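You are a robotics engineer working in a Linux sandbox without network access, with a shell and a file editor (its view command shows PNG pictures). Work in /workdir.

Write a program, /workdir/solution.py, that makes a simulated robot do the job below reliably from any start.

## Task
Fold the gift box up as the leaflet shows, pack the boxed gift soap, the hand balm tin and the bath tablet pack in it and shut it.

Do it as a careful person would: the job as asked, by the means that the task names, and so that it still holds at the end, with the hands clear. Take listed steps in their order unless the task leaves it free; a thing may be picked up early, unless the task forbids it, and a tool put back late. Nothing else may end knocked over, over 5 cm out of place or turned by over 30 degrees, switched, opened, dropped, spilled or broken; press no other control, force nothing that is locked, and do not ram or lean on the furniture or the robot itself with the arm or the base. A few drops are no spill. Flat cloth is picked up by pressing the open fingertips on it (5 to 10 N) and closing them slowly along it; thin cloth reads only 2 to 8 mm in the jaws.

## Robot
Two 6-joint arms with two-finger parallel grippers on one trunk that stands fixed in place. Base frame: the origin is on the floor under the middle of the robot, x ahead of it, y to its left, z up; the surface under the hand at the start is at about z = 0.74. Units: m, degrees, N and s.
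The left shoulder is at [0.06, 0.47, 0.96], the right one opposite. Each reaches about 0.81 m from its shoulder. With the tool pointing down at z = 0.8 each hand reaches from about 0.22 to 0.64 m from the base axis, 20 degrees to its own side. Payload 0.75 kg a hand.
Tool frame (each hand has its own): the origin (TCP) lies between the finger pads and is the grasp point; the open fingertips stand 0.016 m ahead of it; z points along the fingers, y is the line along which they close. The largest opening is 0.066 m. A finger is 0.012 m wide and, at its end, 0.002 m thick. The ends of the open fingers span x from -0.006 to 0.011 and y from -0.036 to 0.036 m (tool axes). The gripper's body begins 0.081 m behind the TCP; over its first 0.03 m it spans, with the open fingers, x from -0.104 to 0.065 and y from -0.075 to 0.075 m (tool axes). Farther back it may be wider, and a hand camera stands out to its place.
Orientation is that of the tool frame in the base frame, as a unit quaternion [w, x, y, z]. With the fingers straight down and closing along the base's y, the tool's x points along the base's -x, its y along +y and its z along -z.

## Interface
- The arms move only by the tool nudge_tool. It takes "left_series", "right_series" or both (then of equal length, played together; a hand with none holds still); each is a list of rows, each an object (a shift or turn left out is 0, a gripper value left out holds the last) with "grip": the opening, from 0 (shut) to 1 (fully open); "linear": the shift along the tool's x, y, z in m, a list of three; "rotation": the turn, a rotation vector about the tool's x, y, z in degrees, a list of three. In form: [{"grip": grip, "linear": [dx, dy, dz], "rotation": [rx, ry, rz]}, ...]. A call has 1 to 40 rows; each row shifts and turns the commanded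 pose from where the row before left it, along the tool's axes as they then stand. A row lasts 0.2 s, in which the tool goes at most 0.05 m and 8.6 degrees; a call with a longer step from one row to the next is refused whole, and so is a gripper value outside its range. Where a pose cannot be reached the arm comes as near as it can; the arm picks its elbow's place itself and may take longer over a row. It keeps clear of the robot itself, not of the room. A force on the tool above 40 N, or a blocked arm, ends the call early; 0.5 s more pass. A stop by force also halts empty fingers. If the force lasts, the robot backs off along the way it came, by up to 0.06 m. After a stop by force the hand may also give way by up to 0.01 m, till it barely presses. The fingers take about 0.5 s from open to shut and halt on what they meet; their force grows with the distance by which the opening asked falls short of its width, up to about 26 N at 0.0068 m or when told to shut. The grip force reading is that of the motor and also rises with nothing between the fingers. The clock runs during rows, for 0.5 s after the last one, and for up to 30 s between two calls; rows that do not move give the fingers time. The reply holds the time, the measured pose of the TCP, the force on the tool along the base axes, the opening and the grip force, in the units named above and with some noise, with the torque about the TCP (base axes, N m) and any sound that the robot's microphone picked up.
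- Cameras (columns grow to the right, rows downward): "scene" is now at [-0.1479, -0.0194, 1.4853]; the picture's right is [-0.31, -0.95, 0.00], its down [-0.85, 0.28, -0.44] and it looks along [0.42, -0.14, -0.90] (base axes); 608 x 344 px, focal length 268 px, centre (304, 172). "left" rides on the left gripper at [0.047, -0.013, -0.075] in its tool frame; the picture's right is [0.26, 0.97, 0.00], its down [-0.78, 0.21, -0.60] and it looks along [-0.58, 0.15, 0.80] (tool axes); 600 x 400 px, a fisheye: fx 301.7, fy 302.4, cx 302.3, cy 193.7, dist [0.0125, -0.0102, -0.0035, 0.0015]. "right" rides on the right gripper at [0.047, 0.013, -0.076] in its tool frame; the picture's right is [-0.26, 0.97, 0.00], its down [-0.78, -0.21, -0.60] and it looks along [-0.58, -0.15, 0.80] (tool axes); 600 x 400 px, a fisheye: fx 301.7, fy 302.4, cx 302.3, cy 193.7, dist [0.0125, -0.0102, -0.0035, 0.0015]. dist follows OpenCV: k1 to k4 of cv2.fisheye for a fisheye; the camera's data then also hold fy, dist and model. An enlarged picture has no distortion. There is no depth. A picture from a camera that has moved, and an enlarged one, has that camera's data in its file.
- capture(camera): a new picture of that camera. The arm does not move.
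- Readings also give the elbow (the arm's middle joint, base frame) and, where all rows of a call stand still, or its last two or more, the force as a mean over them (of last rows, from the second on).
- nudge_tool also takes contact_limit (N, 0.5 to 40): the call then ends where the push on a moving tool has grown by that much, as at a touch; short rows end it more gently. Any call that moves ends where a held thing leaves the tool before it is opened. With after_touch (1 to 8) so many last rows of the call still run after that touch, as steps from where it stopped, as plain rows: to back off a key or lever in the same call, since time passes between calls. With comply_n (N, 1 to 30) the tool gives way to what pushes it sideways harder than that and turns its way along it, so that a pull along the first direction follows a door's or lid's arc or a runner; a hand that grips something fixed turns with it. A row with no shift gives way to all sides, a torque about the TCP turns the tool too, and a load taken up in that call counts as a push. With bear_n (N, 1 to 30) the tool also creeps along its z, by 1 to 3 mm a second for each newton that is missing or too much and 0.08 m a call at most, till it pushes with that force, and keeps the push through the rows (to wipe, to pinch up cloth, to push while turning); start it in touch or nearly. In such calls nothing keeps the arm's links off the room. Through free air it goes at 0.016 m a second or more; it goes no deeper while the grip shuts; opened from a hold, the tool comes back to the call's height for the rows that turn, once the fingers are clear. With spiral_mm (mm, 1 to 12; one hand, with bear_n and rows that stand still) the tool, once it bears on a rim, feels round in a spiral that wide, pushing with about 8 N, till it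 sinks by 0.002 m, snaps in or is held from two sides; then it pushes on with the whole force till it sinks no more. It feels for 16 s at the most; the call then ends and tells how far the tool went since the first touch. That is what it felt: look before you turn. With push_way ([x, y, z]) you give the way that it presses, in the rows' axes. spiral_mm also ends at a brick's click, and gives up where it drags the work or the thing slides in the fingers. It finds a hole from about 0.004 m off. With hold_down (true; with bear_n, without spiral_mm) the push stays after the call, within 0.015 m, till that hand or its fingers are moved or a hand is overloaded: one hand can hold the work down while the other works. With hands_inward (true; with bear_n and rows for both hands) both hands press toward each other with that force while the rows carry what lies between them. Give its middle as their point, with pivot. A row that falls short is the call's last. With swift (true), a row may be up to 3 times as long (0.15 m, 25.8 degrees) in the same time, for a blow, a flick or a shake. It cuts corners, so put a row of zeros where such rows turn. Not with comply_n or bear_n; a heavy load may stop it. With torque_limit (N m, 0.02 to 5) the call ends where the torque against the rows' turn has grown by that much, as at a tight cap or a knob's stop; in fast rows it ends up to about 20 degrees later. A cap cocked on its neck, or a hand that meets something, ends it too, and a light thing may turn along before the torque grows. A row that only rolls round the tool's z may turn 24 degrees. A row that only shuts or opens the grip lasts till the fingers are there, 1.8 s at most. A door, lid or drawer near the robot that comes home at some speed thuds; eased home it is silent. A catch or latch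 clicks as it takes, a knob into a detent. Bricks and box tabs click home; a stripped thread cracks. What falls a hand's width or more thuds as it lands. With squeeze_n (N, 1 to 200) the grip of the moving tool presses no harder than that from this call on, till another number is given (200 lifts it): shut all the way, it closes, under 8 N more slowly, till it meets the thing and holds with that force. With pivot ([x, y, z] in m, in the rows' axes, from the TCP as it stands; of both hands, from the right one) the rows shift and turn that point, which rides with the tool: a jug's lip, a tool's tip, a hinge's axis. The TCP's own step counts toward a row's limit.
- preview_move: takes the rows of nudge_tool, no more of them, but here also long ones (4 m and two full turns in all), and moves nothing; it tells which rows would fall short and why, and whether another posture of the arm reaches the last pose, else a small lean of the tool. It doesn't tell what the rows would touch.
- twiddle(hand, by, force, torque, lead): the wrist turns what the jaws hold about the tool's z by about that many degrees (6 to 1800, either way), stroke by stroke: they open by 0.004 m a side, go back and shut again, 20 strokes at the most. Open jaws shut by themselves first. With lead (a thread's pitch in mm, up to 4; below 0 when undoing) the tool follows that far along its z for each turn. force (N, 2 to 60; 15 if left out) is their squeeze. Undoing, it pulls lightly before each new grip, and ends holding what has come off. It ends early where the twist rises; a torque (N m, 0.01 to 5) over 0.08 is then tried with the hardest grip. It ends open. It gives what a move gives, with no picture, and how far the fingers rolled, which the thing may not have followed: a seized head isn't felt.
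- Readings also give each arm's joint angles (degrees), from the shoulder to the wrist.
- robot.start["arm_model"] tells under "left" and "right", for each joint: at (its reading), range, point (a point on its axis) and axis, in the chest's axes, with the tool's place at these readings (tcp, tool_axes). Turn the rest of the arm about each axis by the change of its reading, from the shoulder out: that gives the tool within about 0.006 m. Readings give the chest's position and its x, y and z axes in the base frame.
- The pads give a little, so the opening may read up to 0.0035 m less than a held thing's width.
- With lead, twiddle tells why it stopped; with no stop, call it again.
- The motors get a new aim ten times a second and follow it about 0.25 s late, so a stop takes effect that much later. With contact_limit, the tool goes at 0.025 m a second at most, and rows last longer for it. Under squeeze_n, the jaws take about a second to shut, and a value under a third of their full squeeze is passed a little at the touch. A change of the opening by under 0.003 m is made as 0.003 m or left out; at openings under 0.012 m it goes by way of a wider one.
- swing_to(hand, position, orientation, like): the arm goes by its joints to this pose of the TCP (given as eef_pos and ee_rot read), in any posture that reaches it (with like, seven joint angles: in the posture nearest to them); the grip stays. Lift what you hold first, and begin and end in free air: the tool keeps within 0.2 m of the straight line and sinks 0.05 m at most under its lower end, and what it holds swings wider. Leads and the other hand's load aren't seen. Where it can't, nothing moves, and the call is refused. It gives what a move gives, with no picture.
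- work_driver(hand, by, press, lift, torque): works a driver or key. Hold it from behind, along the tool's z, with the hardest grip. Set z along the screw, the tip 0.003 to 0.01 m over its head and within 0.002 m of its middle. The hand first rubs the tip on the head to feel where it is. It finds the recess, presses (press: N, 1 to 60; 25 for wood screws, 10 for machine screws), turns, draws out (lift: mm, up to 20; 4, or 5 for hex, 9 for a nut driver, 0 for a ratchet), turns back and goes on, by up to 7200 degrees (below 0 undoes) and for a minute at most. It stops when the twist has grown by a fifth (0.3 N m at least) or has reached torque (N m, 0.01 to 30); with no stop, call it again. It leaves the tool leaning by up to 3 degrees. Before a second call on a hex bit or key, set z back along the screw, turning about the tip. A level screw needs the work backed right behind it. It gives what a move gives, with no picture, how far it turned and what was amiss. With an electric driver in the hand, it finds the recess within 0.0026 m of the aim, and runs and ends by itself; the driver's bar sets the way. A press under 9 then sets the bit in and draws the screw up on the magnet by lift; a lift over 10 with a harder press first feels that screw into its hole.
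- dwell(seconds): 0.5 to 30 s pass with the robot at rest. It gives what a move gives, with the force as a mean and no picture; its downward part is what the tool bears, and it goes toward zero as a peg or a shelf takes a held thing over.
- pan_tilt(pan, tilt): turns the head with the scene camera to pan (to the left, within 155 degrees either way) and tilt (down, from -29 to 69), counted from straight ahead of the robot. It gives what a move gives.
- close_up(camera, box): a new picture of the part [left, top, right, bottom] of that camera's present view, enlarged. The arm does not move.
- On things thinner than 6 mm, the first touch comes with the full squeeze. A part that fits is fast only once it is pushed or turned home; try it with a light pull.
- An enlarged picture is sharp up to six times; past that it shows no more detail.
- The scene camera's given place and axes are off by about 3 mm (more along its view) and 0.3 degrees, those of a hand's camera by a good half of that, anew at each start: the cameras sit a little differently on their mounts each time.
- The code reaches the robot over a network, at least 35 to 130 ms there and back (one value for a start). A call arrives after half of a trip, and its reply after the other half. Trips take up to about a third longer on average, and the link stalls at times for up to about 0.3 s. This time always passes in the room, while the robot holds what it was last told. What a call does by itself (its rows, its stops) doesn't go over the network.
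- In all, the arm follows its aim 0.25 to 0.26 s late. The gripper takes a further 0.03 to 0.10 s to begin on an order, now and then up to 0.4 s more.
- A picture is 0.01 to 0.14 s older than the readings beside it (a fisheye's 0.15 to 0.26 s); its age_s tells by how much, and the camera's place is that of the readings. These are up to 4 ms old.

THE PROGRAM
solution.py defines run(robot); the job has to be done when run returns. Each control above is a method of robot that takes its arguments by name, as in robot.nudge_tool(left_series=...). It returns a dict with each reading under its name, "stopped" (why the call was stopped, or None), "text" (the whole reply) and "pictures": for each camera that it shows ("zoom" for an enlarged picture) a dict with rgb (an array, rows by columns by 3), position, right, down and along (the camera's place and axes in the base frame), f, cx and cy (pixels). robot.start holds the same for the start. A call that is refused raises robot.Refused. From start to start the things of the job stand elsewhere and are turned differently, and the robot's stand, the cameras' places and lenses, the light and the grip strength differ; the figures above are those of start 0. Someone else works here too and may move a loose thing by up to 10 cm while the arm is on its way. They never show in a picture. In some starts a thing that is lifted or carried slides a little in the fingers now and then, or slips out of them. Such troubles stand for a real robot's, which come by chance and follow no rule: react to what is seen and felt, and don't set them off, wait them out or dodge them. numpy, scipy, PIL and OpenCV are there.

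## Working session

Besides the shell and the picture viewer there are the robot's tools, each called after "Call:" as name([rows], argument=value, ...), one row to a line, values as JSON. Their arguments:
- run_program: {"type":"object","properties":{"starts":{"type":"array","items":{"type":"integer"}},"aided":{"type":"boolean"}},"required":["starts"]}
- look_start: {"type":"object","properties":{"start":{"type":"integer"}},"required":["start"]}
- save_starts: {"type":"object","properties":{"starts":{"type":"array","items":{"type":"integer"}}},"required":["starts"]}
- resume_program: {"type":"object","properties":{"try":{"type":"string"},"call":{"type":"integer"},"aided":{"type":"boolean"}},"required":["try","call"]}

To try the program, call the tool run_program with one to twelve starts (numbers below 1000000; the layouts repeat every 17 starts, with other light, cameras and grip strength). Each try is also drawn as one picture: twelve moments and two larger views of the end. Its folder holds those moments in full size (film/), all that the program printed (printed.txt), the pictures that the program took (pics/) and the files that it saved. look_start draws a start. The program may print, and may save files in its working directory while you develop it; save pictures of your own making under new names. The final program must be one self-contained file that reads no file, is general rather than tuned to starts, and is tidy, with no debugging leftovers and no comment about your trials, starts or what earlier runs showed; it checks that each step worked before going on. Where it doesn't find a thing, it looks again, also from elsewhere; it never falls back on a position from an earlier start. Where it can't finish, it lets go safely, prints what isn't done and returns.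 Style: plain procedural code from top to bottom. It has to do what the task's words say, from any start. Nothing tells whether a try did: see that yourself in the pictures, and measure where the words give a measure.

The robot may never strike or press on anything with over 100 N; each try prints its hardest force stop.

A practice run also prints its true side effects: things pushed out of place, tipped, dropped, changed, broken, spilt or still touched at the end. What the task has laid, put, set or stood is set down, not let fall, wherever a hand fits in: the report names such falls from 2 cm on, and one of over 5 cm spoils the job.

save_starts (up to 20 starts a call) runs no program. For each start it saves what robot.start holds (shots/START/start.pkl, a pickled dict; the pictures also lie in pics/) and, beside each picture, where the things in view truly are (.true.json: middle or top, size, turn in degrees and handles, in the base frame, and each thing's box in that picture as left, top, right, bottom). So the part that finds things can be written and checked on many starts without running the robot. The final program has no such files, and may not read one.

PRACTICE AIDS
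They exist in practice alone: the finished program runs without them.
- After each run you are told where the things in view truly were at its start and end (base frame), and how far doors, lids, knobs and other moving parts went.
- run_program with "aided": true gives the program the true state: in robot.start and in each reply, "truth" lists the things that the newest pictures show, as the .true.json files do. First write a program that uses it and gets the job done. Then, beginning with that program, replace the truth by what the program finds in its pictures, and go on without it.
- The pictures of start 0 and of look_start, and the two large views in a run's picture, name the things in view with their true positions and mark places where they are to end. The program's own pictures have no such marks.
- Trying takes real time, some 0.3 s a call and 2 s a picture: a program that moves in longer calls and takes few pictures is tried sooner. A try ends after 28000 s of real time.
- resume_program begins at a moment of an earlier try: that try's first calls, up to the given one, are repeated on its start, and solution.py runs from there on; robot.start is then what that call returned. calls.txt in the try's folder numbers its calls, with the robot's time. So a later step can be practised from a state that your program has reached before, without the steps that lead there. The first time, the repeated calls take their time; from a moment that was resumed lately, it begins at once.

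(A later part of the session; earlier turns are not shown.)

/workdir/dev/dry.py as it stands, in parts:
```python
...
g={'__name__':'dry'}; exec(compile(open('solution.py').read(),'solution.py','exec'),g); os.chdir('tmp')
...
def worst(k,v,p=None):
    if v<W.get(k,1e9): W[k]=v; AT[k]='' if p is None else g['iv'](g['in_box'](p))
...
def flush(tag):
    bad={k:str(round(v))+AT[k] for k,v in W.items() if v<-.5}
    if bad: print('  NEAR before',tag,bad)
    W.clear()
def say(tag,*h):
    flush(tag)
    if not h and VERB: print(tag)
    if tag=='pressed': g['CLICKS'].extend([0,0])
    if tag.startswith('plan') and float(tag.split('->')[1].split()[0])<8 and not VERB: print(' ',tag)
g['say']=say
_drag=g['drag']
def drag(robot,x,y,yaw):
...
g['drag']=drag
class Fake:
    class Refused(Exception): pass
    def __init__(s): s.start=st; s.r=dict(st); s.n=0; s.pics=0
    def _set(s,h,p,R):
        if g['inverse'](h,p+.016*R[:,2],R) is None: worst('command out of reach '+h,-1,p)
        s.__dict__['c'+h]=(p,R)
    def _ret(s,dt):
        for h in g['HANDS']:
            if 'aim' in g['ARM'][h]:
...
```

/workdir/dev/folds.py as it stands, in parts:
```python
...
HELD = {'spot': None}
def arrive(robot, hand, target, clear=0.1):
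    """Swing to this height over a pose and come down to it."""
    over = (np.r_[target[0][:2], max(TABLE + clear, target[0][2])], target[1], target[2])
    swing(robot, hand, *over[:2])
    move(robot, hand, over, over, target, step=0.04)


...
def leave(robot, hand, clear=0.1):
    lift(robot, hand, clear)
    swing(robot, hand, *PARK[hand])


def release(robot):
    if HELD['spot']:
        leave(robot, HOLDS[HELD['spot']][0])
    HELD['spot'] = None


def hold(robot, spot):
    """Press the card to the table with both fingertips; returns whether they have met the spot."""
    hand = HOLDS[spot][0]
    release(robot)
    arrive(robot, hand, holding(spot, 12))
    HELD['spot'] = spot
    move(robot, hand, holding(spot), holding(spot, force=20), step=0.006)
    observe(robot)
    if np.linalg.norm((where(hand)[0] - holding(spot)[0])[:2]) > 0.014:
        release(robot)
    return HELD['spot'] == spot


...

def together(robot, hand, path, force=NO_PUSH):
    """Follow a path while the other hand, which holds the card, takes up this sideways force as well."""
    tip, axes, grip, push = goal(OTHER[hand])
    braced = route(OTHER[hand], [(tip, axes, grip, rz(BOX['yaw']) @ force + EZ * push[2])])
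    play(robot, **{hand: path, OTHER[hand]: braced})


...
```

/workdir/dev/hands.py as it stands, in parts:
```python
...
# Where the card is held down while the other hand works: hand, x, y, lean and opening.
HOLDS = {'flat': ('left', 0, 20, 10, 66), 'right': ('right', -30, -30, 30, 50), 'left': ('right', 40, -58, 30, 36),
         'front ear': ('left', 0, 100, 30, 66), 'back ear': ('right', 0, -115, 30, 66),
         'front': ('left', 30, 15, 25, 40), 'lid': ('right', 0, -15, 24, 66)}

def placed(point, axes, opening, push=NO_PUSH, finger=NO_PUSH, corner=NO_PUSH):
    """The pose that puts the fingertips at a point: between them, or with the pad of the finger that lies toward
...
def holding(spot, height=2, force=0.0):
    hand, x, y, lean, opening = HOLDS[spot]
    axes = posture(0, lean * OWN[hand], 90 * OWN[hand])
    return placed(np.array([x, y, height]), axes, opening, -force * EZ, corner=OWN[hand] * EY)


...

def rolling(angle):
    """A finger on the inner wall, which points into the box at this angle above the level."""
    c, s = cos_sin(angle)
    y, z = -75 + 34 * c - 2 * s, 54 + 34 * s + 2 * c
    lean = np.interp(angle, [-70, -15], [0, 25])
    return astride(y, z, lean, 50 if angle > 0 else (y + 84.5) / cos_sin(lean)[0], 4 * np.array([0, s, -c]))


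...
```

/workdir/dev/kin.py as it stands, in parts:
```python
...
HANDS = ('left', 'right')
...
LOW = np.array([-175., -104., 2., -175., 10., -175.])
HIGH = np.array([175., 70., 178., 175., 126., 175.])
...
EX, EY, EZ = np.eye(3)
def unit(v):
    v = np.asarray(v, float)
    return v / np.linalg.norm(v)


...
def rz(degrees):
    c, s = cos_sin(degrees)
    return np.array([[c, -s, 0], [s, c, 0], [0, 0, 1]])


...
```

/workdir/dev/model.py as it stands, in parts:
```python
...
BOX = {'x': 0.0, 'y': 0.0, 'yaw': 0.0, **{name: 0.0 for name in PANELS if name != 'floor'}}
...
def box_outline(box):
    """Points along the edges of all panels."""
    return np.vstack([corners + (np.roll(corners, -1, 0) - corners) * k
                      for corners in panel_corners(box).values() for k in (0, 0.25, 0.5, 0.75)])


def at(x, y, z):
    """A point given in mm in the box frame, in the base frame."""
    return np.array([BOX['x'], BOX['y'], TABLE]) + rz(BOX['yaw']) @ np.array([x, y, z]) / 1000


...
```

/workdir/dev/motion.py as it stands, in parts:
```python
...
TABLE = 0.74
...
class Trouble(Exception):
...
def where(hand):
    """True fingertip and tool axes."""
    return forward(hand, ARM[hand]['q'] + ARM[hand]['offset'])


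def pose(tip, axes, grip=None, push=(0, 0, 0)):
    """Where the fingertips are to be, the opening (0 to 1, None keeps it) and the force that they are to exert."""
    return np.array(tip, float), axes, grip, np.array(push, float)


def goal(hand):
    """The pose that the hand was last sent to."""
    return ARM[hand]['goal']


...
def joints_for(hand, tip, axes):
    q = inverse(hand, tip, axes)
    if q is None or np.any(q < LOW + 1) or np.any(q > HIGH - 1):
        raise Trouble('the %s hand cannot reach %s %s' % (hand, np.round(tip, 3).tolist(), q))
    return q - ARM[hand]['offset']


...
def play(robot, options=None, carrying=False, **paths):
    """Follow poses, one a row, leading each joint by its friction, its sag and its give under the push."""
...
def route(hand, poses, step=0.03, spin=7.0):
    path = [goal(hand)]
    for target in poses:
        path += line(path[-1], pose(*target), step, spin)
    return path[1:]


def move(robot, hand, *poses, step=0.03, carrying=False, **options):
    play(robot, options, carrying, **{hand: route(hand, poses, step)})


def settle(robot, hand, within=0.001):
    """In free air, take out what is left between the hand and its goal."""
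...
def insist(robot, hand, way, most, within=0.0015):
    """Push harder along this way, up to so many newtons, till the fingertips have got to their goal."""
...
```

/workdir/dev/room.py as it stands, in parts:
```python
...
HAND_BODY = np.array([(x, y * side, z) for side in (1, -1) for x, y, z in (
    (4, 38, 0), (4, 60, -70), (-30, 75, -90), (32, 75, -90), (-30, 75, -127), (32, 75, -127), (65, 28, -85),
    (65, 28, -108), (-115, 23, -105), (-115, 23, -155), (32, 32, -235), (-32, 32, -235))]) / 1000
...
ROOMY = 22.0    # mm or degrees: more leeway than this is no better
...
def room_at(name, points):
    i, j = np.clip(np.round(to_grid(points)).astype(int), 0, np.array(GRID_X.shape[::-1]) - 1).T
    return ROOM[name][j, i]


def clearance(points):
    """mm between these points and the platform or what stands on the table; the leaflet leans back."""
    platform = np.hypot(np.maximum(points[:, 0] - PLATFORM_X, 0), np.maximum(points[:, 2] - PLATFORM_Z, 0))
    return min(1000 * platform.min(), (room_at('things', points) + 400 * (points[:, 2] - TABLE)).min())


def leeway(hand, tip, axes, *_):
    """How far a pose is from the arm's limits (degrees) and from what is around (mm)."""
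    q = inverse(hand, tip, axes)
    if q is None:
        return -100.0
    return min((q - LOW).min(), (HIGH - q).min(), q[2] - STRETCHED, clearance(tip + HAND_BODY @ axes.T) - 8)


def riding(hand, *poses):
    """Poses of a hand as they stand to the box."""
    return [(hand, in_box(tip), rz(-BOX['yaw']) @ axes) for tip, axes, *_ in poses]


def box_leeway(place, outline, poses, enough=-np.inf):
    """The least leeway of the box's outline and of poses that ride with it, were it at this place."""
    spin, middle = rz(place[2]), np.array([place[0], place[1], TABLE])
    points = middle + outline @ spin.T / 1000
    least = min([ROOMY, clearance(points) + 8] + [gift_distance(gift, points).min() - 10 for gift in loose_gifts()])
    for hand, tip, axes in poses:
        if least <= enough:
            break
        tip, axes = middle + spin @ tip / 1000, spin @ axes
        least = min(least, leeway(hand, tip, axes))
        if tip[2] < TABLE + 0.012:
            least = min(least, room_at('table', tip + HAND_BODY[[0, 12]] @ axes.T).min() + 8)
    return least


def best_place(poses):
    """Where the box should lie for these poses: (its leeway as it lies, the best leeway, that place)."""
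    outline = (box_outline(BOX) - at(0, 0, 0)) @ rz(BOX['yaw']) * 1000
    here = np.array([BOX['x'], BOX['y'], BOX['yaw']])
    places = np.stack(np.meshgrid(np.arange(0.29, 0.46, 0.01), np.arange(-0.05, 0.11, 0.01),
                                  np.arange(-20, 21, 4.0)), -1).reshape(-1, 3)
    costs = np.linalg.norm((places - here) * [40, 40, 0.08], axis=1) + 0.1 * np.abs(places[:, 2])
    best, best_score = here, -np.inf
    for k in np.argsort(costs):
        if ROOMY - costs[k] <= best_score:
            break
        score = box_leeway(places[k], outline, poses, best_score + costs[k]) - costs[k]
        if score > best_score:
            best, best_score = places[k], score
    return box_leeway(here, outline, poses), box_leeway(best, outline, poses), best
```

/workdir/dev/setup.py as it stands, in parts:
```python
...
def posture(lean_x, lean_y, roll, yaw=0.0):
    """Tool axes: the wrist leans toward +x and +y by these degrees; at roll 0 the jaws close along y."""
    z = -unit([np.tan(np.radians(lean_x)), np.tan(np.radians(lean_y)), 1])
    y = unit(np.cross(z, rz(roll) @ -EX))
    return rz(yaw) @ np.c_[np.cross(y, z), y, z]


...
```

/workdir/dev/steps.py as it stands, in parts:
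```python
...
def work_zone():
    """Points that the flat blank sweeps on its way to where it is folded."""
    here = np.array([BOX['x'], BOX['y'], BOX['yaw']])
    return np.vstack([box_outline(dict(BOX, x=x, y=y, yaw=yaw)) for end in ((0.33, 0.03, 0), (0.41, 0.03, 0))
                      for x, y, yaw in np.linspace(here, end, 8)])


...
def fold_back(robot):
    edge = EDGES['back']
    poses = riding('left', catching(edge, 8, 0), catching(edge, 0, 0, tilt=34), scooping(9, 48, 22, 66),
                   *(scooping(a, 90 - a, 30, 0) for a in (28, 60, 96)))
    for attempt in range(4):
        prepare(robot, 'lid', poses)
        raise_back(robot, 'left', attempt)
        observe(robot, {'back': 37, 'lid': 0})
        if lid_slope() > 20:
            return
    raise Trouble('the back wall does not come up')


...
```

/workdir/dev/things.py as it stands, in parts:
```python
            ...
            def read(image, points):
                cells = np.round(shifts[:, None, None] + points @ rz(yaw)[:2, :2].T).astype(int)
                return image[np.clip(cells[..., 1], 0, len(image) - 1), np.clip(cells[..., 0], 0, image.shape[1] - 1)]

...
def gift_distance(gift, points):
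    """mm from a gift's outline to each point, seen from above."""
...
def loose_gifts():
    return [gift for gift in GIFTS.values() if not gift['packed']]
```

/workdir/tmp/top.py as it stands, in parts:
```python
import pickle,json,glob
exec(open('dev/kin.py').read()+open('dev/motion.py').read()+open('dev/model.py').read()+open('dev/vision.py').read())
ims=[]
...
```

```bash
cd /workdir && python3 - <<'EOF'
import re
def sub(f,a,b,n=1):
    s=open(f).read(); assert s.count(a)>=1,(f,a); open(f,'w').write(s.replace(a,b) if n==0 else s.replace(a,b,n))
sub('dev/motion.py',"np.any(q < LOW + 1) or np.any(q > HIGH - 1)","np.any(q < LOW - 4) or np.any(q > HIGH + 2)")
sub('dev/hands.py',"""HOLDS = {'flat': ('left', 0, 20, 10, 66), 'right': ('right', -30, -30, 30, 50), 'left': ('right', 40, -58, 30, 36),
         'front ear': ('left', 0, 100, 30, 66), 'back ear': ('right', 0, -115, 30, 66),
         'front': ('left', 30, 15, 25, 40), 'lid': ('right', 0, -15, 24, 66)}""",
"""HOLDS = {'right': ('right', -30, -30, 30, 50), 'left': ('right', 40, -58, 30, 36),
         'front ear': ('left', 0, 108, 20, 66), 'back ear': ('right', 0, -112, 20, 66),
         'front': ('left', 30, 15, 25, 40), 'lid': ('right', 0, -15, 24, 66)}
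SLIDING = {'left': 'front ear', 'right': 'back ear'}""")
sub('dev/hands.py',"def rolling(angle):",'''def towing(z, opening):
    """The jaws on both faces of the finished front wall."""
    return placed(np.array([0, -78, z]), posture(0, -5, 0), opening)


def rolling(angle):''')
s=open('dev/room.py').read()
s=s[:s.index('def box_leeway')]+'''def box_place():
    return np.array([BOX['x'], BOX['y'], BOX['yaw']])


def box_leeway(place, poses, enough=-np.inf):
    """The least leeway of poses that ride with the box, were it at this place."""
    spin, middle, least = rz(place[2]), np.array([place[0], place[1], TABLE]), ROOMY
    for hand, tip, axes in poses:
        if least <= enough:
            break
        tip, axes = middle + spin @ tip / 1000, spin @ axes
        least = min(least, leeway(hand, tip, axes))
        fingers = tip + HAND_BODY[[0, 12]] @ axes.T
        if tip[2] < TABLE + 0.012:
            least = min([least, room_at('table', fingers).min() + 8]
                        + [gift_distance(gift, fingers).min() - 6 for gift in loose_gifts()])
    return least


def best_place(poses, yaws=range(-20, 21, 4)):
    """(leeway, place) of the place where the box should lie for these poses."""
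    outline = (box_outline(BOX) - at(0, 0, 0)) @ rz(BOX['yaw'])
    places = np.stack(np.meshgrid(np.arange(0.29, 0.46, 0.01), np.arange(-0.07, 0.13, 0.01), yaws), -1).reshape(-1, 3)
    costs = np.linalg.norm((places - box_place()) * [40, 40, 0.08], axis=1) + 0.2 * np.abs(places[:, 2])
    best_score, best = -np.inf, None
    for k in np.argsort(costs):
        if ROOMY - costs[k] <= best_score:
            break
        points = np.r_[places[k][:2], TABLE] + outline @ rz(places[k][2]).T
        least = min([clearance(points) + 8] + [gift_distance(gift, points).min() - 10 for gift in loose_gifts()])
        if least - costs[k] > best_score:
            least = min(least, box_leeway(places[k], poses, best_score + costs[k]))
        if least - costs[k] > best_score:
            best_score, best = least - costs[k], (least, places[k])
    return best
'''
open('dev/room.py','w').write(s)
s=open('dev/folds.py').read()
a,b=s.index('def hold(robot, spot)'),s.index('def together')
s=s[:a]+'''def press(robot, spot, force):
    """Press the card to the table with both fingertips; returns whether they have met the spot."""
    hand = HOLDS[spot][0]
    arrive(robot, hand, holding(spot, 12))
    move(robot, hand, holding(spot), holding(spot, force=force), step=0.006)
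    observe(robot)
    return np.linalg.norm((where(hand)[0] - holding(spot)[0])[:2]) < 0.012


def carried_to(hand, place, share=1.0):
    """The hand's fingertips and axes when it has gone so far along with the box to this place."""
    tip, axes = goal(hand)[:2]
    x, y, yaw = box_place() + share * (place - box_place())
    spin = rz(yaw - BOX['yaw'])
    return np.array([x, y, TABLE]) + spin @ (tip - at(0, 0, 0)), spin @ axes


def slide(robot, hands, place):
    """Slide the unfinished box to this place under these hands."""
    if all([press(robot, SLIDING[hand], 12) for hand in hands]):
        count = 1 + int(max(np.linalg.norm(carried_to(hand, place)[0] - goal(hand)[0]) for hand in hands) / 0.01)
        ways = {hand: unit(carried_to(hand, place)[0] - goal(hand)[0]) for hand in hands}
        play(robot, **{hand: [pose(*carried_to(hand, place, max(k, 0) / count), None, min(2 * k + 6, 6) * way - 12 * EZ)
                              for k in range(-2, count + 1)] for hand, way in ways.items()})
        for hand, way in ways.items():
            insist(robot, hand, way, 14, 0.003)
        say('slid', *hands)
        BOX.update(zip(('x', 'y', 'yaw'), place))
    play(robot, **{hand: route(hand, [(where(hand)[0], goal(hand)[1], None, -8 * EZ)]) for hand in hands})
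    for hand in hands:
        leave(robot, hand)


def tow(robot, place):
    """Take the finished front wall in the right hand and move the box to this place."""
    arrive(robot, 'right', towing(70, 40))
    observe(robot)
    move(robot, 'right', towing(70, 40), towing(30, 40))
    move(robot, 'right', *[towing(30, 0)] * 6, squeeze_n=12)
    move(robot, 'right', carried_to('right', place), step=0.015)
    settle(robot, 'right', 0.002)
    BOX.update(zip(('x', 'y', 'yaw'), place))
    say('towed', 'right')
    move(robot, 'right', *[towing(30, 40)] * 3, squeeze_n=200)
    leave(robot, 'right')


def relocate(robot, poses):
    """Bring the box to a place with more room for these riding poses."""
    pressing = {hand: riding(hand, holding(spot), holding(spot, 95)) for hand, spot in SLIDING.items()}
    both = pressing['left'] + pressing['right']
    release(robot)
    if BOX['inner'] > 60:
        tow(robot, best_place(poses + riding('right', towing(30, 40), towing(100, 40)))[1])
    elif BOX['front'] > 25:
        slide(robot, ['left'], best_place(poses + pressing['left'], [BOX['yaw']])[1])
    elif box_leeway(box_place(), both) > 0:
        slide(robot, HANDS, best_place(poses + both)[1])
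    else:
        hand = max(HANDS, key=lambda hand: box_leeway(box_place(), pressing[hand]))
        slide(robot, [hand], best_place(both, [BOX['yaw']])[1])
    observe(robot)


def make_room(robot, poses):
    """Move the box till there is room for these riding poses, or as much as is to be had."""
    for moves in range(6):
        now = box_leeway(box_place(), poses)
        if now >= 12 - moves or now >= best_place(poses)[0] - 4 - moves:
            say('plan %.0f' % now)
            return
        say('plan %.0f -> %.0f at %s' % (now, best_place(poses)[0], np.round(best_place(poses)[1] * [1000, 1000, 1])))
        relocate(robot, poses)
    raise Trouble('the box could not be brought to a place with room')


def prepare(robot, spot, poses):
    """Have the box held at this spot, in a place with room for these riding poses."""
    for _ in range(3):
        make_room(robot, poses + riding(HOLDS[spot][0], holding(spot), holding(spot, 95)))
        if HELD['spot'] != spot:
            release(robot)
            HELD['spot'] = spot
            if not press(robot, spot, 20):
                release(robot)
        if HELD['spot']:
            return
    raise Trouble('the box could not be held')


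'''+s[b:]
open('dev/folds.py','w').write(s)
sub('dev/steps.py',"""    prepare(robot, 'lid', poses)
    release(robot)
    for gift""","""    release(robot)
    make_room(robot, poses)
    for gift""")
sub('dev/steps.py',"""    here = np.array([BOX['x'], BOX['y'], BOX['yaw']])
""","")
sub('dev/steps.py',"np.linspace(here, end, 8)","np.linspace(box_place(), end, 8)")
s=open('dev/dry.py').read()
a,b=s.index("_drag=g['drag']"),s.index('class Fake')
s=s[:a]+'''def sweep(place):
    B=g['BOX']; c=[]
    for p in np.linspace(g['box_place'](),place,15):
        P=g['box_outline'](dict(B,x=p[0],y=p[1],yaw=p[2])); c.append((g['room_at']('things',P).min(),min([99]+[g['gift_distance'](k,P).min() for k in g['loose_gifts']()]),1000*P[:,0].min()-165))
    c=np.array(c); worst('drag things',c[:,0].min()-min(6,c[0,0]-1)); worst('drag gifts',c[:,1].min()-8); worst('drag platform',c[:,2].min()-min(6,c[0,2]-1))
    CACHE['drags']=CACHE.get('drags',0)+1
_slide,_tow=g['slide'],g['tow']
def slide(robot,hands,place): sweep(place); VERB and print('   slide',hands,place*[1000,1000,1]); _slide(robot,hands,place)
def tow(robot,place): sweep(place); VERB and print('   tow',place*[1000,1000,1]); _tow(robot,place)
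g['slide'],g['tow']=slide,tow
'''+s[b:]
s=s.replace("""    if not h and VERB: print(tag)""","""    if not h and VERB and '->' not in tag and not tag.startswith('plan 2'): print(tag)""")
s=s.replace("""float(tag.split('->')[1].split()[0])<8""","""'->' not in tag and float(tag.split()[1])<10""")
s=s.replace("if v<-.5}","if v<(-9 if k.endswith('card') else -3.5 if k=='hands' else -.5)}")
open('dev/dry.py','w').write(s)
EOF
./mk x_full dry=0,7 v=1; ./mk x_full dry=1,2,3,4,5,6,8,12
```

```text
--- start 0
clearing the table
shift tablets right (0, 0, 0) [ 370. -250.    0.] 18
shift soap right (0, 0, 0) [ 470. -250.    0.] 18
shift tin right (0, 0, 0) [ 270. -230.    0.] 18
folding the sides
plan 13
   slide ('left', 'right') [410.  60.  -8.]
plan 19
folding the ears
   slide ('left', 'right') [400.  30.   4.]
   slide ('left', 'right') [300.  20.   0.]
plan 12
plan 14
   slide ('left', 'right') [380.  40.  -4.]
folding the front wall
plan 19
raising the back wall
plan 17
bending the wings
plan 15
  NEAR before wing bent {'swing left card': '-12(70,283,160)'}
bending the flap
packing the gifts
   tow [330. -20.  -4.]
pack soap 19 (180, -15, 180)
pack tin 22 (135, -10, 0)
pack tablets 22 (0, 0, 0)
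shutting the lid
dry ok: calls 350 drags 5 time 670 cpu 16
--- start 7
clearing the table
shift tablets right (0, 0, 0) [ 430. -250.    0.] 18
shift tin right (0, 0, 0) [ 390. -370.    0.] 45
folding the sides
   slide ('left', 'right') [310. 120.   0.]
plan 8
   slide ('left', 'right') [400.  60.   8.]
plan 12
folding the ears
plan 15
   slide ('left', 'right') [310.   0.   0.]
plan 14
   slide ('left', 'right') [330.  40.   0.]
plan 16
   slide ('left', 'right') [390.  30.   4.]
plan 14
folding the front wall
raising the back wall
   tow [340. -20.   0.]
plan 11
bending the wings
   tow [360. -70.  20.]
  NEAR before towed {'drag platform': '-8'}
plan 15
   tow [390.   0.  -4.]
bending the flap
plan 16
packing the gifts
   tow [330. -20.  -4.]
pack soap 19 (180, -15, 180)
pack tin 22 (90, -10, 0)
pack tablets 22 (0, 0, 0)
shutting the lid
dry ok: calls 385 drags 9 time 737 cpu 26
--- start 1
  NEAR before wing bent {'swing left card': '-11(69,278,159)'}
dry ok: calls 370 drags 8 time 716 cpu 85
--- start 2
  NEAR before wing bent {'swing left card': '-11(69,278,159)'}
dry ok: calls 340 drags 6 time 664 cpu 79
--- start 3
  NEAR before wing bent {'swing left card': '-11(69,278,159)'}
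dry ok: calls 363 drags 7 time 700 cpu 82
--- start 4
  NEAR before slid {'drag things': '-17'}
  NEAR before wing bent {'swing left card': '-11(69,278,159)'}
dry ok: calls 370 drags 8 time 720 cpu 86
--- start 5
  NEAR before wing bent {'swing left card': '-10(71,276,160)'}
dry ok: calls 383 drags 8 time 732 cpu 92
--- start 6
  NEAR before wing bent {'swing left card': '-12(70,283,160)'}
dry ok: calls 373 drags 6 time 708 cpu 77
--- start 8
  NEAR before wing bent {'swing left card': '-11(69,278,159)'}
dry ok: calls 363 drags 7 time 704 cpu 84
--- start 12
  NEAR before wing bent {'swing left card': '-11(69,278,159)'}
dry ok: calls 370 drags 8 time 714 cpu 87
```

```bash
cd /workdir && python3 - <<'EOF'
def sub(f,a,b,n=1):
    s=open(f).read(); assert s.count(a)>=1,(f,a); open(f,'w').write(s.replace(a,b) if n==0 else s.replace(a,b,n))
s=open('dev/room.py').read()
s=s[:s.index('def best_place')]+'''def best_place(poses, yaws=range(-20, 21, 4)):
    """(leeway, place) of the place where the box should lie for these poses."""
    def free_around(x, y, yaw):
        points = [x, y, TABLE] + outline @ rz(yaw).T
        return min([clearance(points) + 8] + [gift_distance(gift, points).min() - 10 for gift in loose_gifts()])

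    here, outline = box_place(), (box_outline(BOX) - at(0, 0, 0)) @ rz(BOX['yaw'])
    places = np.stack(np.meshgrid(np.arange(0.29, 0.46, 0.01), np.arange(-0.07, 0.17, 0.01), yaws), -1).reshape(-1, 3)
    costs = np.linalg.norm((places - here) * [40, 40, 0.08], axis=1) + 0.2 * np.abs(places[:, 2])
    best_score, best, tight = -np.inf, (-100.0, here), min(free_around(*here) - 3, 12)
    for k in np.argsort(costs):
        enough = best_score + costs[k]
        if ROOMY <= enough:
            break
        least = free_around(*places[k])
        if least > enough:
            least = min(least, box_leeway(places[k], poses, enough))
        if least > enough and all(free_around(*on_the_way) > tight for on_the_way in np.linspace(here, places[k], 8)):
            best_score, best = least - costs[k], (least, places[k])
    return best
'''
open('dev/room.py','w').write(s)
sub('dev/dry.py',"1000*P[:,0].min()-165","1000*P[P[:,2]<.84,0].min()-165")
sub('dev/dry.py',"-9 if k.endswith('card')","-13 if k.endswith('card')")
EOF
./mk x_full dry=4,5 v=1; ./mk x_full dry=7,12
```

```text
--- start 4
clearing the table
shift soap right (0, 0, 0) [ 290. -250.    0.] 18
shift tin right (45, -25, 0) [ 530. -330.    0.] 18
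folding the sides
   slide ['left'] [400. -10.  24.]
  NEAR before slid {'drag things': '-1'}
   slide ('left', 'right') [360. 120.   0.]
plan 17
   slide ('left', 'right') [410.  60.  -8.]
plan 19
folding the ears
   slide ('left', 'right') [430.   0.   0.]
   slide ('left', 'right') [340.  10.  -8.]
plan 14
   slide ('left', 'right') [350. 100.  -8.]
   slide ('left', 'right') [400.  70.   0.]
folding the front wall
plan 15
raising the back wall
plan 13
bending the wings
plan 13
plan 13
plan 13
plan 13
bending the flap
plan 13
packing the gifts
   tow [330. -20.  -4.]
pack soap 19 (180, -15, 180)
pack tin 22 (0, -10, 0)
pack tablets 22 (0, 0, 0)
shutting the lid
dry ok: calls 370 drags 8 time 719 cpu 24
--- start 5
clearing the table
shift soap right (0, 0, 0) [ 290. -230.    0.] 18
shift tablets right (0, -15, 0) [ 450. -250.    0.] 18
shift tin right (75, -10, 180) [ 350. -330.    0.] 45
folding the sides
   slide ('left', 'right') [320. 150.  -4.]
plan 16
   slide ('left', 'right') [400.  60.   4.]
plan 14
folding the ears
plan 15
   slide ('left', 'right') [320.  10.  -4.]
plan 16
   slide ('left', 'right') [350.  80.  -4.]
   slide ('left', 'right') [380.  80.   0.]
plan 17
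folding the front wall
plan 16
raising the back wall
   tow [360.   0.   0.]
plan 11
bending the wings
   tow [350.  80.  -8.]
plan 18
plan 18
plan 18
plan 18
bending the flap
plan 18
packing the gifts
   tow [330. -20.  -4.]
pack soap 19 (180, -15, 180)
pack tin 22 (120, -10, 0)
pack tablets 22 (0, 0, 0)
shutting the lid
dry ok: calls 383 drags 8 time 732 cpu 29
--- start 7
  plan 8
dry ok: calls 385 drags 9 time 737 cpu 29
--- start 12
dry ok: calls 370 drags 8 time 714 cpu 23
```

Call:
run_program(starts=[0,3,7,11,14], aided=true)

```text
start 0: the program ran to its end; ended at 830 s after 489 calls; force stops 0; side effects: none; picture: runs/057_start0/film.png
truly, at the start (base frame, m): gift box middle [0.376, 0.085, 0.741], turned 24.0 degrees; boxed gift soap middle [0.491, -0.199, 0.751], turned -79.0 degrees; gift box inside top [0.376, 0.086, 0.743], turned 24.0 degrees; hand balm tin middle [0.28, -0.199, 0.75], turned 32.0 degrees; bath tablet pack middle [0.378, -0.204, 0.75], turned 92.0 degrees; gift box left side middle [0.273, 0.038, 0.741], turned to -0.0 degrees (shut 90.0, open 0.0); gift box back wall middle [0.332, 0.183, 0.741], turned to -0.0 degrees (shut 90.0, open 0.0); gift box left back ear middle [0.229, 0.137, 0.741], turned to 0.0 degrees (shut 90.0, open 0.0); gift box front wall middle [0.421, -0.014, 0.741], turned to -0.0 degrees (shut 90.0, open 0.0); gift box left front ear middle [0.317, -0.06, 0.741], turned to -0.0 degrees (shut 90.0, open 0.0); gift box right side middle [0.48, 0.131, 0.741], turned to -0.0 degrees (shut 90.0, open 0.0); gift box wall top middle [0.433, -0.041, 0.741], turned to -0.0 degrees (shut 90.0, open 0.0); gift box right back ear middle [0.435, 0.229, 0.741], turned to 0.0 degrees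 (shut 90.0, open 0.0); gift box inner wall middle [0.445, -0.068, 0.741], turned to -0.0 degrees (shut 90.0, open 0.0); gift box right front ear middle [0.523, 0.033, 0.741], turned to -0.0 degrees (shut 90.0, open 0.0); gift box lid middle [0.29, 0.277, 0.741], turned to 0.0 degrees (shut 90.0, open 0.0)
truly, at the end (base frame, m): gift box middle [0.331, -0.021, 0.741], turned -8.0 degrees; boxed gift soap middle [0.367, -0.006, 0.754], turned -7.0 degrees; gift box inside top [0.331, -0.019, 0.743], turned -8.0 degrees; bath tablet pack middle [0.307, -0.049, 0.753], turned 173.0 degrees; gift box wall top middle [0.32, -0.099, 0.795], turned to 88.0 degrees (shut 90.0, open 0.0); gift box front wall middle [0.32, -0.102, 0.768], turned to 89.5 degrees (shut 90.0, open 0.0); gift box right front ear middle [0.377, -0.106, 0.768], turned to 89.6 degrees (shut 90.0, open 0.0); gift box inner wall middle [0.321, -0.095, 0.769], turned to 91.2 degrees (shut 90.0, open 0.0); gift box lid flap middle [0.321, -0.091, 0.774], turned to 87.8 degrees (shut 90.0, open 0.0); gift box left front ear middle [0.263, -0.091, 0.768], turned to 89.6 degrees (shut 90.0, open 0.0)
truly, parts that move: gift box left side turns from 90 (shut) to 0 (open) degrees: -0 at the start, -0 to 154.8 on the way, 89.5 at the end; gift box back wall turns from 90 (shut) to 0 (open) degrees: -0 at the start, -1.2 to 90.5 on the way, 90.2 at the end; gift box left back ear turns from 90 (shut) to 0 (open) degrees: 0 at the start, -58.7 to 144.8 on the way, 89.7 at the end; gift box front wall turns from 90 (shut) to 0 (open) degrees: -0 at the start, -0 to 90.5 on the way, 89.5 at the end; gift box left front ear turns from 90 (shut) to 0 (open) degrees: -0 at the start, -58.7 to 144.8 on the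 way, 89.6 at the end; gift box right side turns from 90 (shut) to 0 (open) degrees: -0 at the start, -0 to 157.2 on the way, 89.5 at the end; gift box wall top turns from 90 (shut) to 0 (open) degrees: -0 at the start, -0 to 96.8 on the way, 88 at the end; gift box right back ear turns from 90 (shut) to 0 (open) degrees: 0 at the start, -62.7 to 145 on the way, 89.7 at the end

start 3: the program ran to its end; ended at 935 s after 579 calls; force stops 1, the hardest at 40 N; side effects: gift back is still touched; gift lid is still touched; picture: runs/057_start3/film.png
truly, at the start (base frame, m): gift box middle [0.389, 0.151, 0.741], turned -1.0 degrees; boxed gift soap middle [0.328, -0.149, 0.751], turned -31.0 degrees; gift box inside top [0.389, 0.153, 0.743], turned -1.0 degrees; hand balm tin middle [0.611, -0.178, 0.75], turned 78.0 degrees; bath tablet pack middle [0.514, -0.096, 0.75], turned 101.0 degrees; gift box left side middle [0.276, 0.153, 0.741], turned to -0.0 degrees (shut 90.0, open 0.0); gift box inner wall middle [0.386, -0.017, 0.741], turned to -0.0 degrees (shut 90.0, open 0.0); gift box left back ear middle [0.279, 0.261, 0.741], turned to 0.0 degrees (shut 90.0, open 0.0); gift box left front ear middle [0.274, 0.046, 0.741], turned to -0.0 degrees (shut 90.0, open 0.0); gift box back wall middle [0.392, 0.259, 0.741], turned to -0.0 degrees (shut 90.0, open 0.0); gift box front wall middle [0.387, 0.043, 0.741], turned to -0.0 degrees (shut 90.0, open 0.0); gift box wall top middle [0.386, 0.013, 0.741], turned to -0.0 degrees (shut 90.0, open 0.0); gift box right side middle [0.503, 0.148, 0.741], turned to -0.0 degrees (shut 90.0, open 0.0); gift box right back ear middle [0.505, 0.256, 0.741], turned to 0.0 degrees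 (shut 90.0, open 0.0); gift box right front ear middle [0.5, 0.041, 0.741], turned to -0.0 degrees (shut 90.0, open 0.0); gift box left lid wing middle [0.292, 0.368, 0.741], turned to 0.0 degrees (shut 90.0, open 0.0)
truly, at the end (base frame, m): gift box middle [0.339, -0.023, 0.741], turned -9.0 degrees; boxed gift soap middle [0.374, -0.006, 0.754], turned -9.0 degrees; gift box inside top [0.339, -0.021, 0.743], turned -9.0 degrees; hand balm tin middle [0.304, 0.008, 0.753], turned 39.0 degrees; bath tablet pack middle [0.31, -0.046, 0.753], turned 170.0 degrees; gift box lid flap middle [0.328, -0.09, 0.816], turned to 90.4 degrees (shut 90.0, open 0.0); gift box back wall middle [0.352, 0.06, 0.768], turned to 86.2 degrees (shut 90.0, open 0.0); gift box wall top middle [0.326, -0.1, 0.794], turned to 92.8 degrees (shut 90.0, open 0.0); gift box right back ear middle [0.408, 0.046, 0.768], turned to 89.4 degrees (shut 90.0, open 0.0); gift box left back ear middle [0.294, 0.064, 0.768], turned to 89.4 degrees (shut 90.0, open 0.0); gift box inner wall middle [0.327, -0.097, 0.768], turned to 86.4 degrees (shut 90.0, open 0.0); gift box front wall middle [0.326, -0.104, 0.768], turned to 89.5 degrees (shut 90.0, open 0.0); gift box lid middle [0.34, -0.011, 0.816], turned to 77.7 degrees (shut 90.0, open 0.0); gift box right front ear middle [0.383, -0.109, 0.768], turned to 89.6 degrees (shut 90.0, open 0.0); gift box left front ear middle [0.27, -0.091, 0.768], turned to 89.6 degrees (shut 90.0, open 0.0); gift box right lid wing middle [0.417, -0.033, 0.797], turned to 99.7 degrees (shut 90.0, open 0.0)
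truly, parts that move: gift box left side turns from 90 (shut) to 0 (open) degrees: -0 at the start, -0 to 151.1 on the way, 89.3 at the end; gift box inner wall turns from 90 (shut) to 0 (open) degrees: -0 at the start, -0 to 109.5 on the way, 86.4 at the end; gift box left back ear turns from 90 (shut) to 0 (open) degrees: 0 at the start, -45.7 to 146.1 on the way, 89.4 at the end; gift box left front ear turns from 90 (shut) to 0 (open) degrees: -0 at the start, -45.7 to 148.6 on the way, 89.6 at the end; gift box back wall turns from 90 (shut) to 0 (open) degrees: -0 at the start, -0.9 to 90.5 on the way, 86.2 at the end; gift box front wall turns from 90 (shut) to 0 (open) degrees: -0 at the start, -0 to 90.1 on the way, 89.5 at the end; gift box wall top turns from 90 (shut) to 0 (open) degrees: -0 at the start, -0 to 96.8 on the way, 92.8 at the end; gift box right side turns from 90 (shut) to 0 (open) degrees: -0 at the start, -0 to 156.9 on the way, 89.7 at the end

start 7: the program ran to its end; ended at 1020 s after 609 calls; force stops 1, the hardest at 40 N; side effects: gift back is still touched; gift lid is still touched; picture: runs/057_start7/film.png
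truly, at the start (base frame, m): gift box middle [0.336, 0.16, 0.741], turned -8.0 degrees; boxed gift soap middle [0.311, -0.268, 0.751], turned -115.0 degrees; gift box inside top [0.336, 0.162, 0.743], turned -8.0 degrees; hand balm tin middle [0.322, -0.125, 0.75], turned 97.0 degrees; bath tablet pack middle [0.397, -0.135, 0.75], turned 84.0 degrees; gift box right side middle [0.448, 0.145, 0.741], turned to -0.0 degrees (shut 90.0, open 0.0); gift box front wall middle [0.321, 0.053, 0.741], turned to -0.0 degrees (shut 90.0, open 0.0); gift box right front ear middle [0.433, 0.038, 0.741], turned to -0.0 degrees (shut 90.0, open 0.0); gift box back wall middle [0.351, 0.267, 0.741], turned to -0.0 degrees (shut 90.0, open 0.0); gift box right back ear middle [0.462, 0.251, 0.741], turned to 0.0 degrees (shut 90.0, open 0.0); leaflet middle [0.601, 0.233, 0.873], turned -89.0 degrees; gift box wall top middle [0.317, 0.023, 0.741], turned to -0.0 degrees (shut 90.0, open 0.0); gift box left side middle [0.224, 0.176, 0.741], turned to -0.0 degrees (shut 90.0, open 0.0); gift box inner wall middle [0.312, -0.006, 0.741], turned to -0.0 degrees (shut 90.0, open 0.0); gift box left front ear middle [0.209, 0.069, 0.741], turned to -0.0 degrees (shut 90.0, open 0.0); gift box left back ear middle [0.239, 0.282, 0.741], turned to 0.0 degrees (shut 90.0, open 0.0)
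truly, at the end (base frame, m): gift box middle [0.331, -0.051, 0.741], turned -6.0 degrees; boxed gift soap middle [0.367, -0.03, 0.754], turned -6.0 degrees; bath tablet pack middle [0.309, -0.079, 0.753], turned -5.0 degrees; gift box lid flap middle [0.324, -0.118, 0.816], turned to 90.3 degrees (shut 90.0, open 0.0); gift box back wall middle [0.34, 0.032, 0.768], turned to 86.1 degrees (shut 90.0, open 0.0); gift box wall top middle [0.323, -0.129, 0.795], turned to 86.2 degrees (shut 90.0, open 0.0); gift box right back ear middle [0.396, 0.021, 0.769], turned to 89.3 degrees (shut 90.0, open 0.0); gift box left back ear middle [0.282, 0.033, 0.769], turned to 89.3 degrees (shut 90.0, open 0.0); gift box inner wall middle [0.323, -0.125, 0.769], turned to 93.0 degrees (shut 90.0, open 0.0); gift box lid middle [0.332, -0.039, 0.816], turned to 77.5 degrees (shut 90.0, open 0.0); gift box front wall middle [0.322, -0.132, 0.768], turned to 89.4 degrees (shut 90.0, open 0.0); gift box right front ear middle [0.38, -0.135, 0.769], turned to 89.6 degrees (shut 90.0, open 0.0); gift box left front ear middle [0.265, -0.123, 0.769], turned to 89.6 degrees (shut 90.0, open 0.0); gift box right lid wing middle [0.409, -0.056, 0.798], turned to 100.2 degrees (shut 90.0, open 0.0); gift box right side middle [0.417, -0.06, 0.768], turned to 88.9 degrees (shut 90.0, open 0.0); gift box left lid wing middle [0.23, -0.033, 0.814], turned to 8.3 degrees (shut 90.0, open 0.0)
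truly, parts that move: gift box right side turns from 90 (shut) to 0 (open) degrees: -0 at the start, -0 to 157.1 on the way, 88.9 at the end; gift box front wall turns from 90 (shut) to 0 (open) degrees: -0 at the start, -0 to 90.7 on the way, 89.4 at the end; gift box right front ear turns from 90 (shut) to 0 (open) degrees: -0 at the start, -65.9 to 146.9 on the way, 89.6 at the end; gift box back wall turns from 90 (shut) to 0 (open) degrees: -0 at the start, -1.9 to 90.8 on the way, 86.1 at the end; gift box right back ear turns from 90 (shut) to 0 (open) degrees: 0 at the start, -62.5 to 142.6 on the way, 89.3 at the end; gift box wall top turns from 90 (shut) to 0 (open) degrees: -0 at the start, -0 to 97.3 on the way, 86.2 at the end; gift box left side turns from 90 (shut) to 0 (open) degrees: -0 at the start, -0 to 153.6 on the way, 89 at the end; gift box inner wall turns from 90 (shut) to 0 (open) degrees: -0 at the start, -0 to 109.3 on the way, 93 at the end

start 11: the program ran to its end; ended at 628 s after 387 calls; force stops 1, the hardest at 40 N; side effects: gift is still touched; gift inner is still touched; picture: runs/057_start11/film.png
truly, at the start (base frame, m): gift box middle [0.44, 0.174, 0.741], turned 11.0 degrees; boxed gift soap middle [0.36, -0.038, 0.751], turned -94.0 degrees; gift box inside top [0.44, 0.176, 0.743], turned 11.0 degrees; hand balm tin middle [0.536, -0.076, 0.75], turned -75.0 degrees; bath tablet pack middle [0.525, -0.152, 0.75], turned -16.0 degrees; gift box back wall middle [0.419, 0.28, 0.741], turned to -0.0 degrees (shut 90.0, open 0.0); gift box left back ear middle [0.309, 0.258, 0.741], turned to 0.0 degrees (shut 90.0, open 0.0); gift box left side middle [0.329, 0.152, 0.741], turned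 to -0.0 degrees (shut 90.0, open 0.0); gift box right back ear middle [0.53, 0.301, 0.741], turned to 0.0 degrees (shut 90.0, open 0.0); gift box lid middle [0.4, 0.381, 0.741], turned to 0.0 degrees (shut 90.0, open 0.0); gift box right side middle [0.551, 0.195, 0.741], turned to -0.0 degrees (shut 90.0, open 0.0); gift box left lid wing middle [0.299, 0.365, 0.741], turned to 0.0 degrees (shut 90.0, open 0.0); gift box front wall middle [0.46, 0.068, 0.741], turned to -0.0 degrees (shut 90.0, open 0.0); gift box right lid wing middle [0.5, 0.404, 0.741], turned to 0.0 degrees (shut 90.0, open 0.0); gift box left front ear middle [0.349, 0.047, 0.741], turned to -0.0 degrees (shut 90.0, open 0.0); gift box wall top middle [0.466, 0.038, 0.741], turned to -0.0 degrees (shut 90.0, open 0.0)
truly, at the end (base frame, m): gift box middle [0.396, 0.073, 0.741], turned -2.0 degrees; boxed gift soap middle [0.335, -0.286, 0.751], turned -94.0 degrees; gift box inside top [0.396, 0.075, 0.743], turned -2.0 degrees; hand balm tin middle [0.491, -0.368, 0.75], turned -76.0 degrees; bath tablet pack middle [0.451, -0.248, 0.75], turned -16.0 degrees; gift box inner wall middle [0.393, -0.002, 0.794], turned to 55.1 degrees (shut 90.0, open 0.0); gift box left front ear middle [0.329, 0.017, 0.768], turned to 132.5 degrees (shut 90.0, open 0.0); gift box right side middle [0.482, 0.071, 0.768], turned to 91.0 degrees (shut 90.0, open 0.0); gift box wall top middle [0.393, -0.03, 0.792], turned to 62.5 degrees (shut 90.0, open 0.0); gift box right back ear middle [0.455, 0.153, 0.767], turned to 84.8 degrees (shut 90.0, open 0.0); gift box front wall middle [0.393, -0.02, 0.765], turned to 62.9 degrees (shut 90.0, open 0.0); gift box left side middle [0.31, 0.076, 0.768], turned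 to 90.6 degrees (shut 90.0, open 0.0); gift box back wall middle [0.399, 0.182, 0.742], turned to 0.0 degrees (shut 90.0, open 0.0); gift box right front ear middle [0.45, -0.007, 0.767], turned to 88.7 degrees (shut 90.0, open 0.0); gift box left back ear middle [0.341, 0.156, 0.768], turned to 84.8 degrees (shut 90.0, open 0.0); gift box lid middle [0.402, 0.285, 0.742], turned to -0.0 degrees (shut 90.0, open 0.0)
truly, parts that move: gift box back wall turns from 90 (shut) to 0 (open) degrees: -0 at the start, -0.9 to 0.1 on the way, 0 at the end; gift box left back ear turns from 90 (shut) to 0 (open) degrees: 0 at the start, -56.5 to 145.8 on the way, 84.8 at the end; gift box left side turns from 90 (shut) to 0 (open) degrees: -0 at the start, -0 to 154.1 on the way, 90.6 at the end; gift box right back ear turns from 90 (shut) to 0 (open) degrees: 0 at the start, -64.8 to 145.8 on the way, 84.8 at the end; gift box lid turns from 90 (shut) to 0 (open) degrees: 0 at the start, 0 to 0.1 on the way, -0 at the end; gift box right side turns from 90 (shut) to 0 (open) degrees: -0 at the start, -0 to 157.9 on the way, 91 at the end; gift box left lid wing turns from 90 (shut) to 0 (open) degrees: 0 at the start, 0 to 0.1 on the way, 0.1 at the end; gift box front wall turns from 90 (shut) to 0 (open) degrees: -0 at the start, -0 to 90.5 on the way, 62.9 at the end

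start 14: the program ran to its end; ended at 1238 s after 733 calls; force stops 1, the hardest at 40 N; side effects: gift lid is still touched; picture: runs/057_start14/film.png
truly, at the start (base frame, m): gift box middle [0.271, 0.22, 0.741], turned -18.0 degrees; boxed gift soap middle [0.319, -0.089, 0.751], turned 72.0 degrees; gift box inside top [0.271, 0.222, 0.743], turned -18.0 degrees; hand balm tin middle [0.544, -0.024, 0.75], turned 69.0 degrees; bath tablet pack middle [0.462, 0.086, 0.75], turned 164.0 degrees; gift box right back ear middle [0.412, 0.288, 0.741], turned to 0.0 degrees (shut 90.0, open 0.0); gift box back wall middle [0.304, 0.323, 0.741], turned to -0.0 degrees (shut 90.0, open 0.0); gift box right lid wing middle [0.435, 0.393, 0.741], turned to 0.0 degrees (shut 90.0, open 0.0); gift box right side middle [0.378, 0.185, 0.741], turned to -0.0 degrees (shut 90.0, open 0.0); gift box lid middle [0.336, 0.421, 0.741], turned to 0.0 degrees (shut 90.0, open 0.0); gift box inner wall middle [0.219, 0.061, 0.741], turned to -0.0 degrees (shut 90.0, open 0.0); gift box right front ear middle [0.345, 0.083, 0.741], turned to -0.0 degrees (shut 90.0, open 0.0); gift box wall top middle [0.228, 0.089, 0.741], turned to -0.0 degrees (shut 90.0, open 0.0); gift box front wall middle [0.237, 0.117, 0.741], turned to -0.0 degrees (shut 90.0, open 0.0); gift box left back ear middle [0.197, 0.358, 0.741], turned to 0.0 degrees (shut 90.0, open 0.0); gift box left lid wing middle [0.24, 0.456, 0.741], turned to 0.0 degrees (shut 90.0, open 0.0)
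truly, at the end (base frame, m): gift box middle [0.332, -0.022, 0.741], turned -8.0 degrees; hand balm tin middle [0.293, 0.011, 0.753], turned 63.0 degrees; bath tablet pack middle [0.31, -0.048, 0.753], turned 171.0 degrees; gift box lid flap middle [0.322, -0.089, 0.816], turned to 90.4 degrees (shut 90.0, open 0.0); gift box back wall middle [0.344, 0.061, 0.768], turned to 86.2 degrees (shut 90.0, open 0.0); gift box wall top middle [0.321, -0.099, 0.795], turned to 90.0 degrees (shut 90.0, open 0.0); gift box right back ear middle [0.4, 0.048, 0.768], turned to 89.3 degrees (shut 90.0, open 0.0); gift box left back ear middle [0.287, 0.064, 0.768], turned to 89.3 degrees (shut 90.0, open 0.0); gift box inner wall middle [0.321, -0.096, 0.768], turned to 89.3 degrees (shut 90.0, open 0.0); gift box front wall middle [0.32, -0.103, 0.768], turned to 89.4 degrees (shut 90.0, open 0.0); gift box lid middle [0.334, -0.01, 0.816], turned to 77.6 degrees (shut 90.0, open 0.0); gift box right front ear middle [0.378, -0.108, 0.768], turned to 89.6 degrees (shut 90.0, open 0.0); gift box left front ear middle [0.264, -0.091, 0.768], turned to 89.6 degrees (shut 90.0, open 0.0); gift box left lid wing middle [0.253, -0.008, 0.797], turned to 94.4 degrees (shut 90.0, open 0.0); gift box right side middle [0.418, -0.034, 0.768], turned to 89.1 degrees (shut 90.0, open 0.0); gift box left side middle [0.246, -0.009, 0.768], turned to 89.3 degrees (shut 90.0, open 0.0)
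truly, parts that move: gift box right back ear turns from 90 (shut) to 0 (open) degrees: 0 at the start, -64.8 to 142.3 on the way, 89.3 at the end; gift box back wall turns from 90 (shut) to 0 (open) degrees: -0 at the start, -1.6 to 90.5 on the way, 86.2 at the end; gift box right lid wing turns from 90 (shut) to 0 (open) degrees: 0 at the start, 0 to 170.6 on the way, 98.4 at the end; gift box right side turns from 90 (shut) to 0 (open) degrees: -0 at the start, -0 to 157.8 on the way, 89.1 at the end; gift box lid turns from 90 (shut) to 0 (open) degrees: 0 at the start, -8 to 77.6 on the way, 77.6 at the end; gift box inner wall turns from 90 (shut) to 0 (open) degrees: -0 at the start, -0 to 110.4 on the way, 89.3 at the end; gift box right front ear turns from 90 (shut) to 0 (open) degrees: -0 at the start, -68.4 to 145.9 on the way, 89.6 at the end; gift box wall top turns from 90 (shut) to 0 (open) degrees: -0 at the start, -0 to 96.7 on the way, 90 at the end
```

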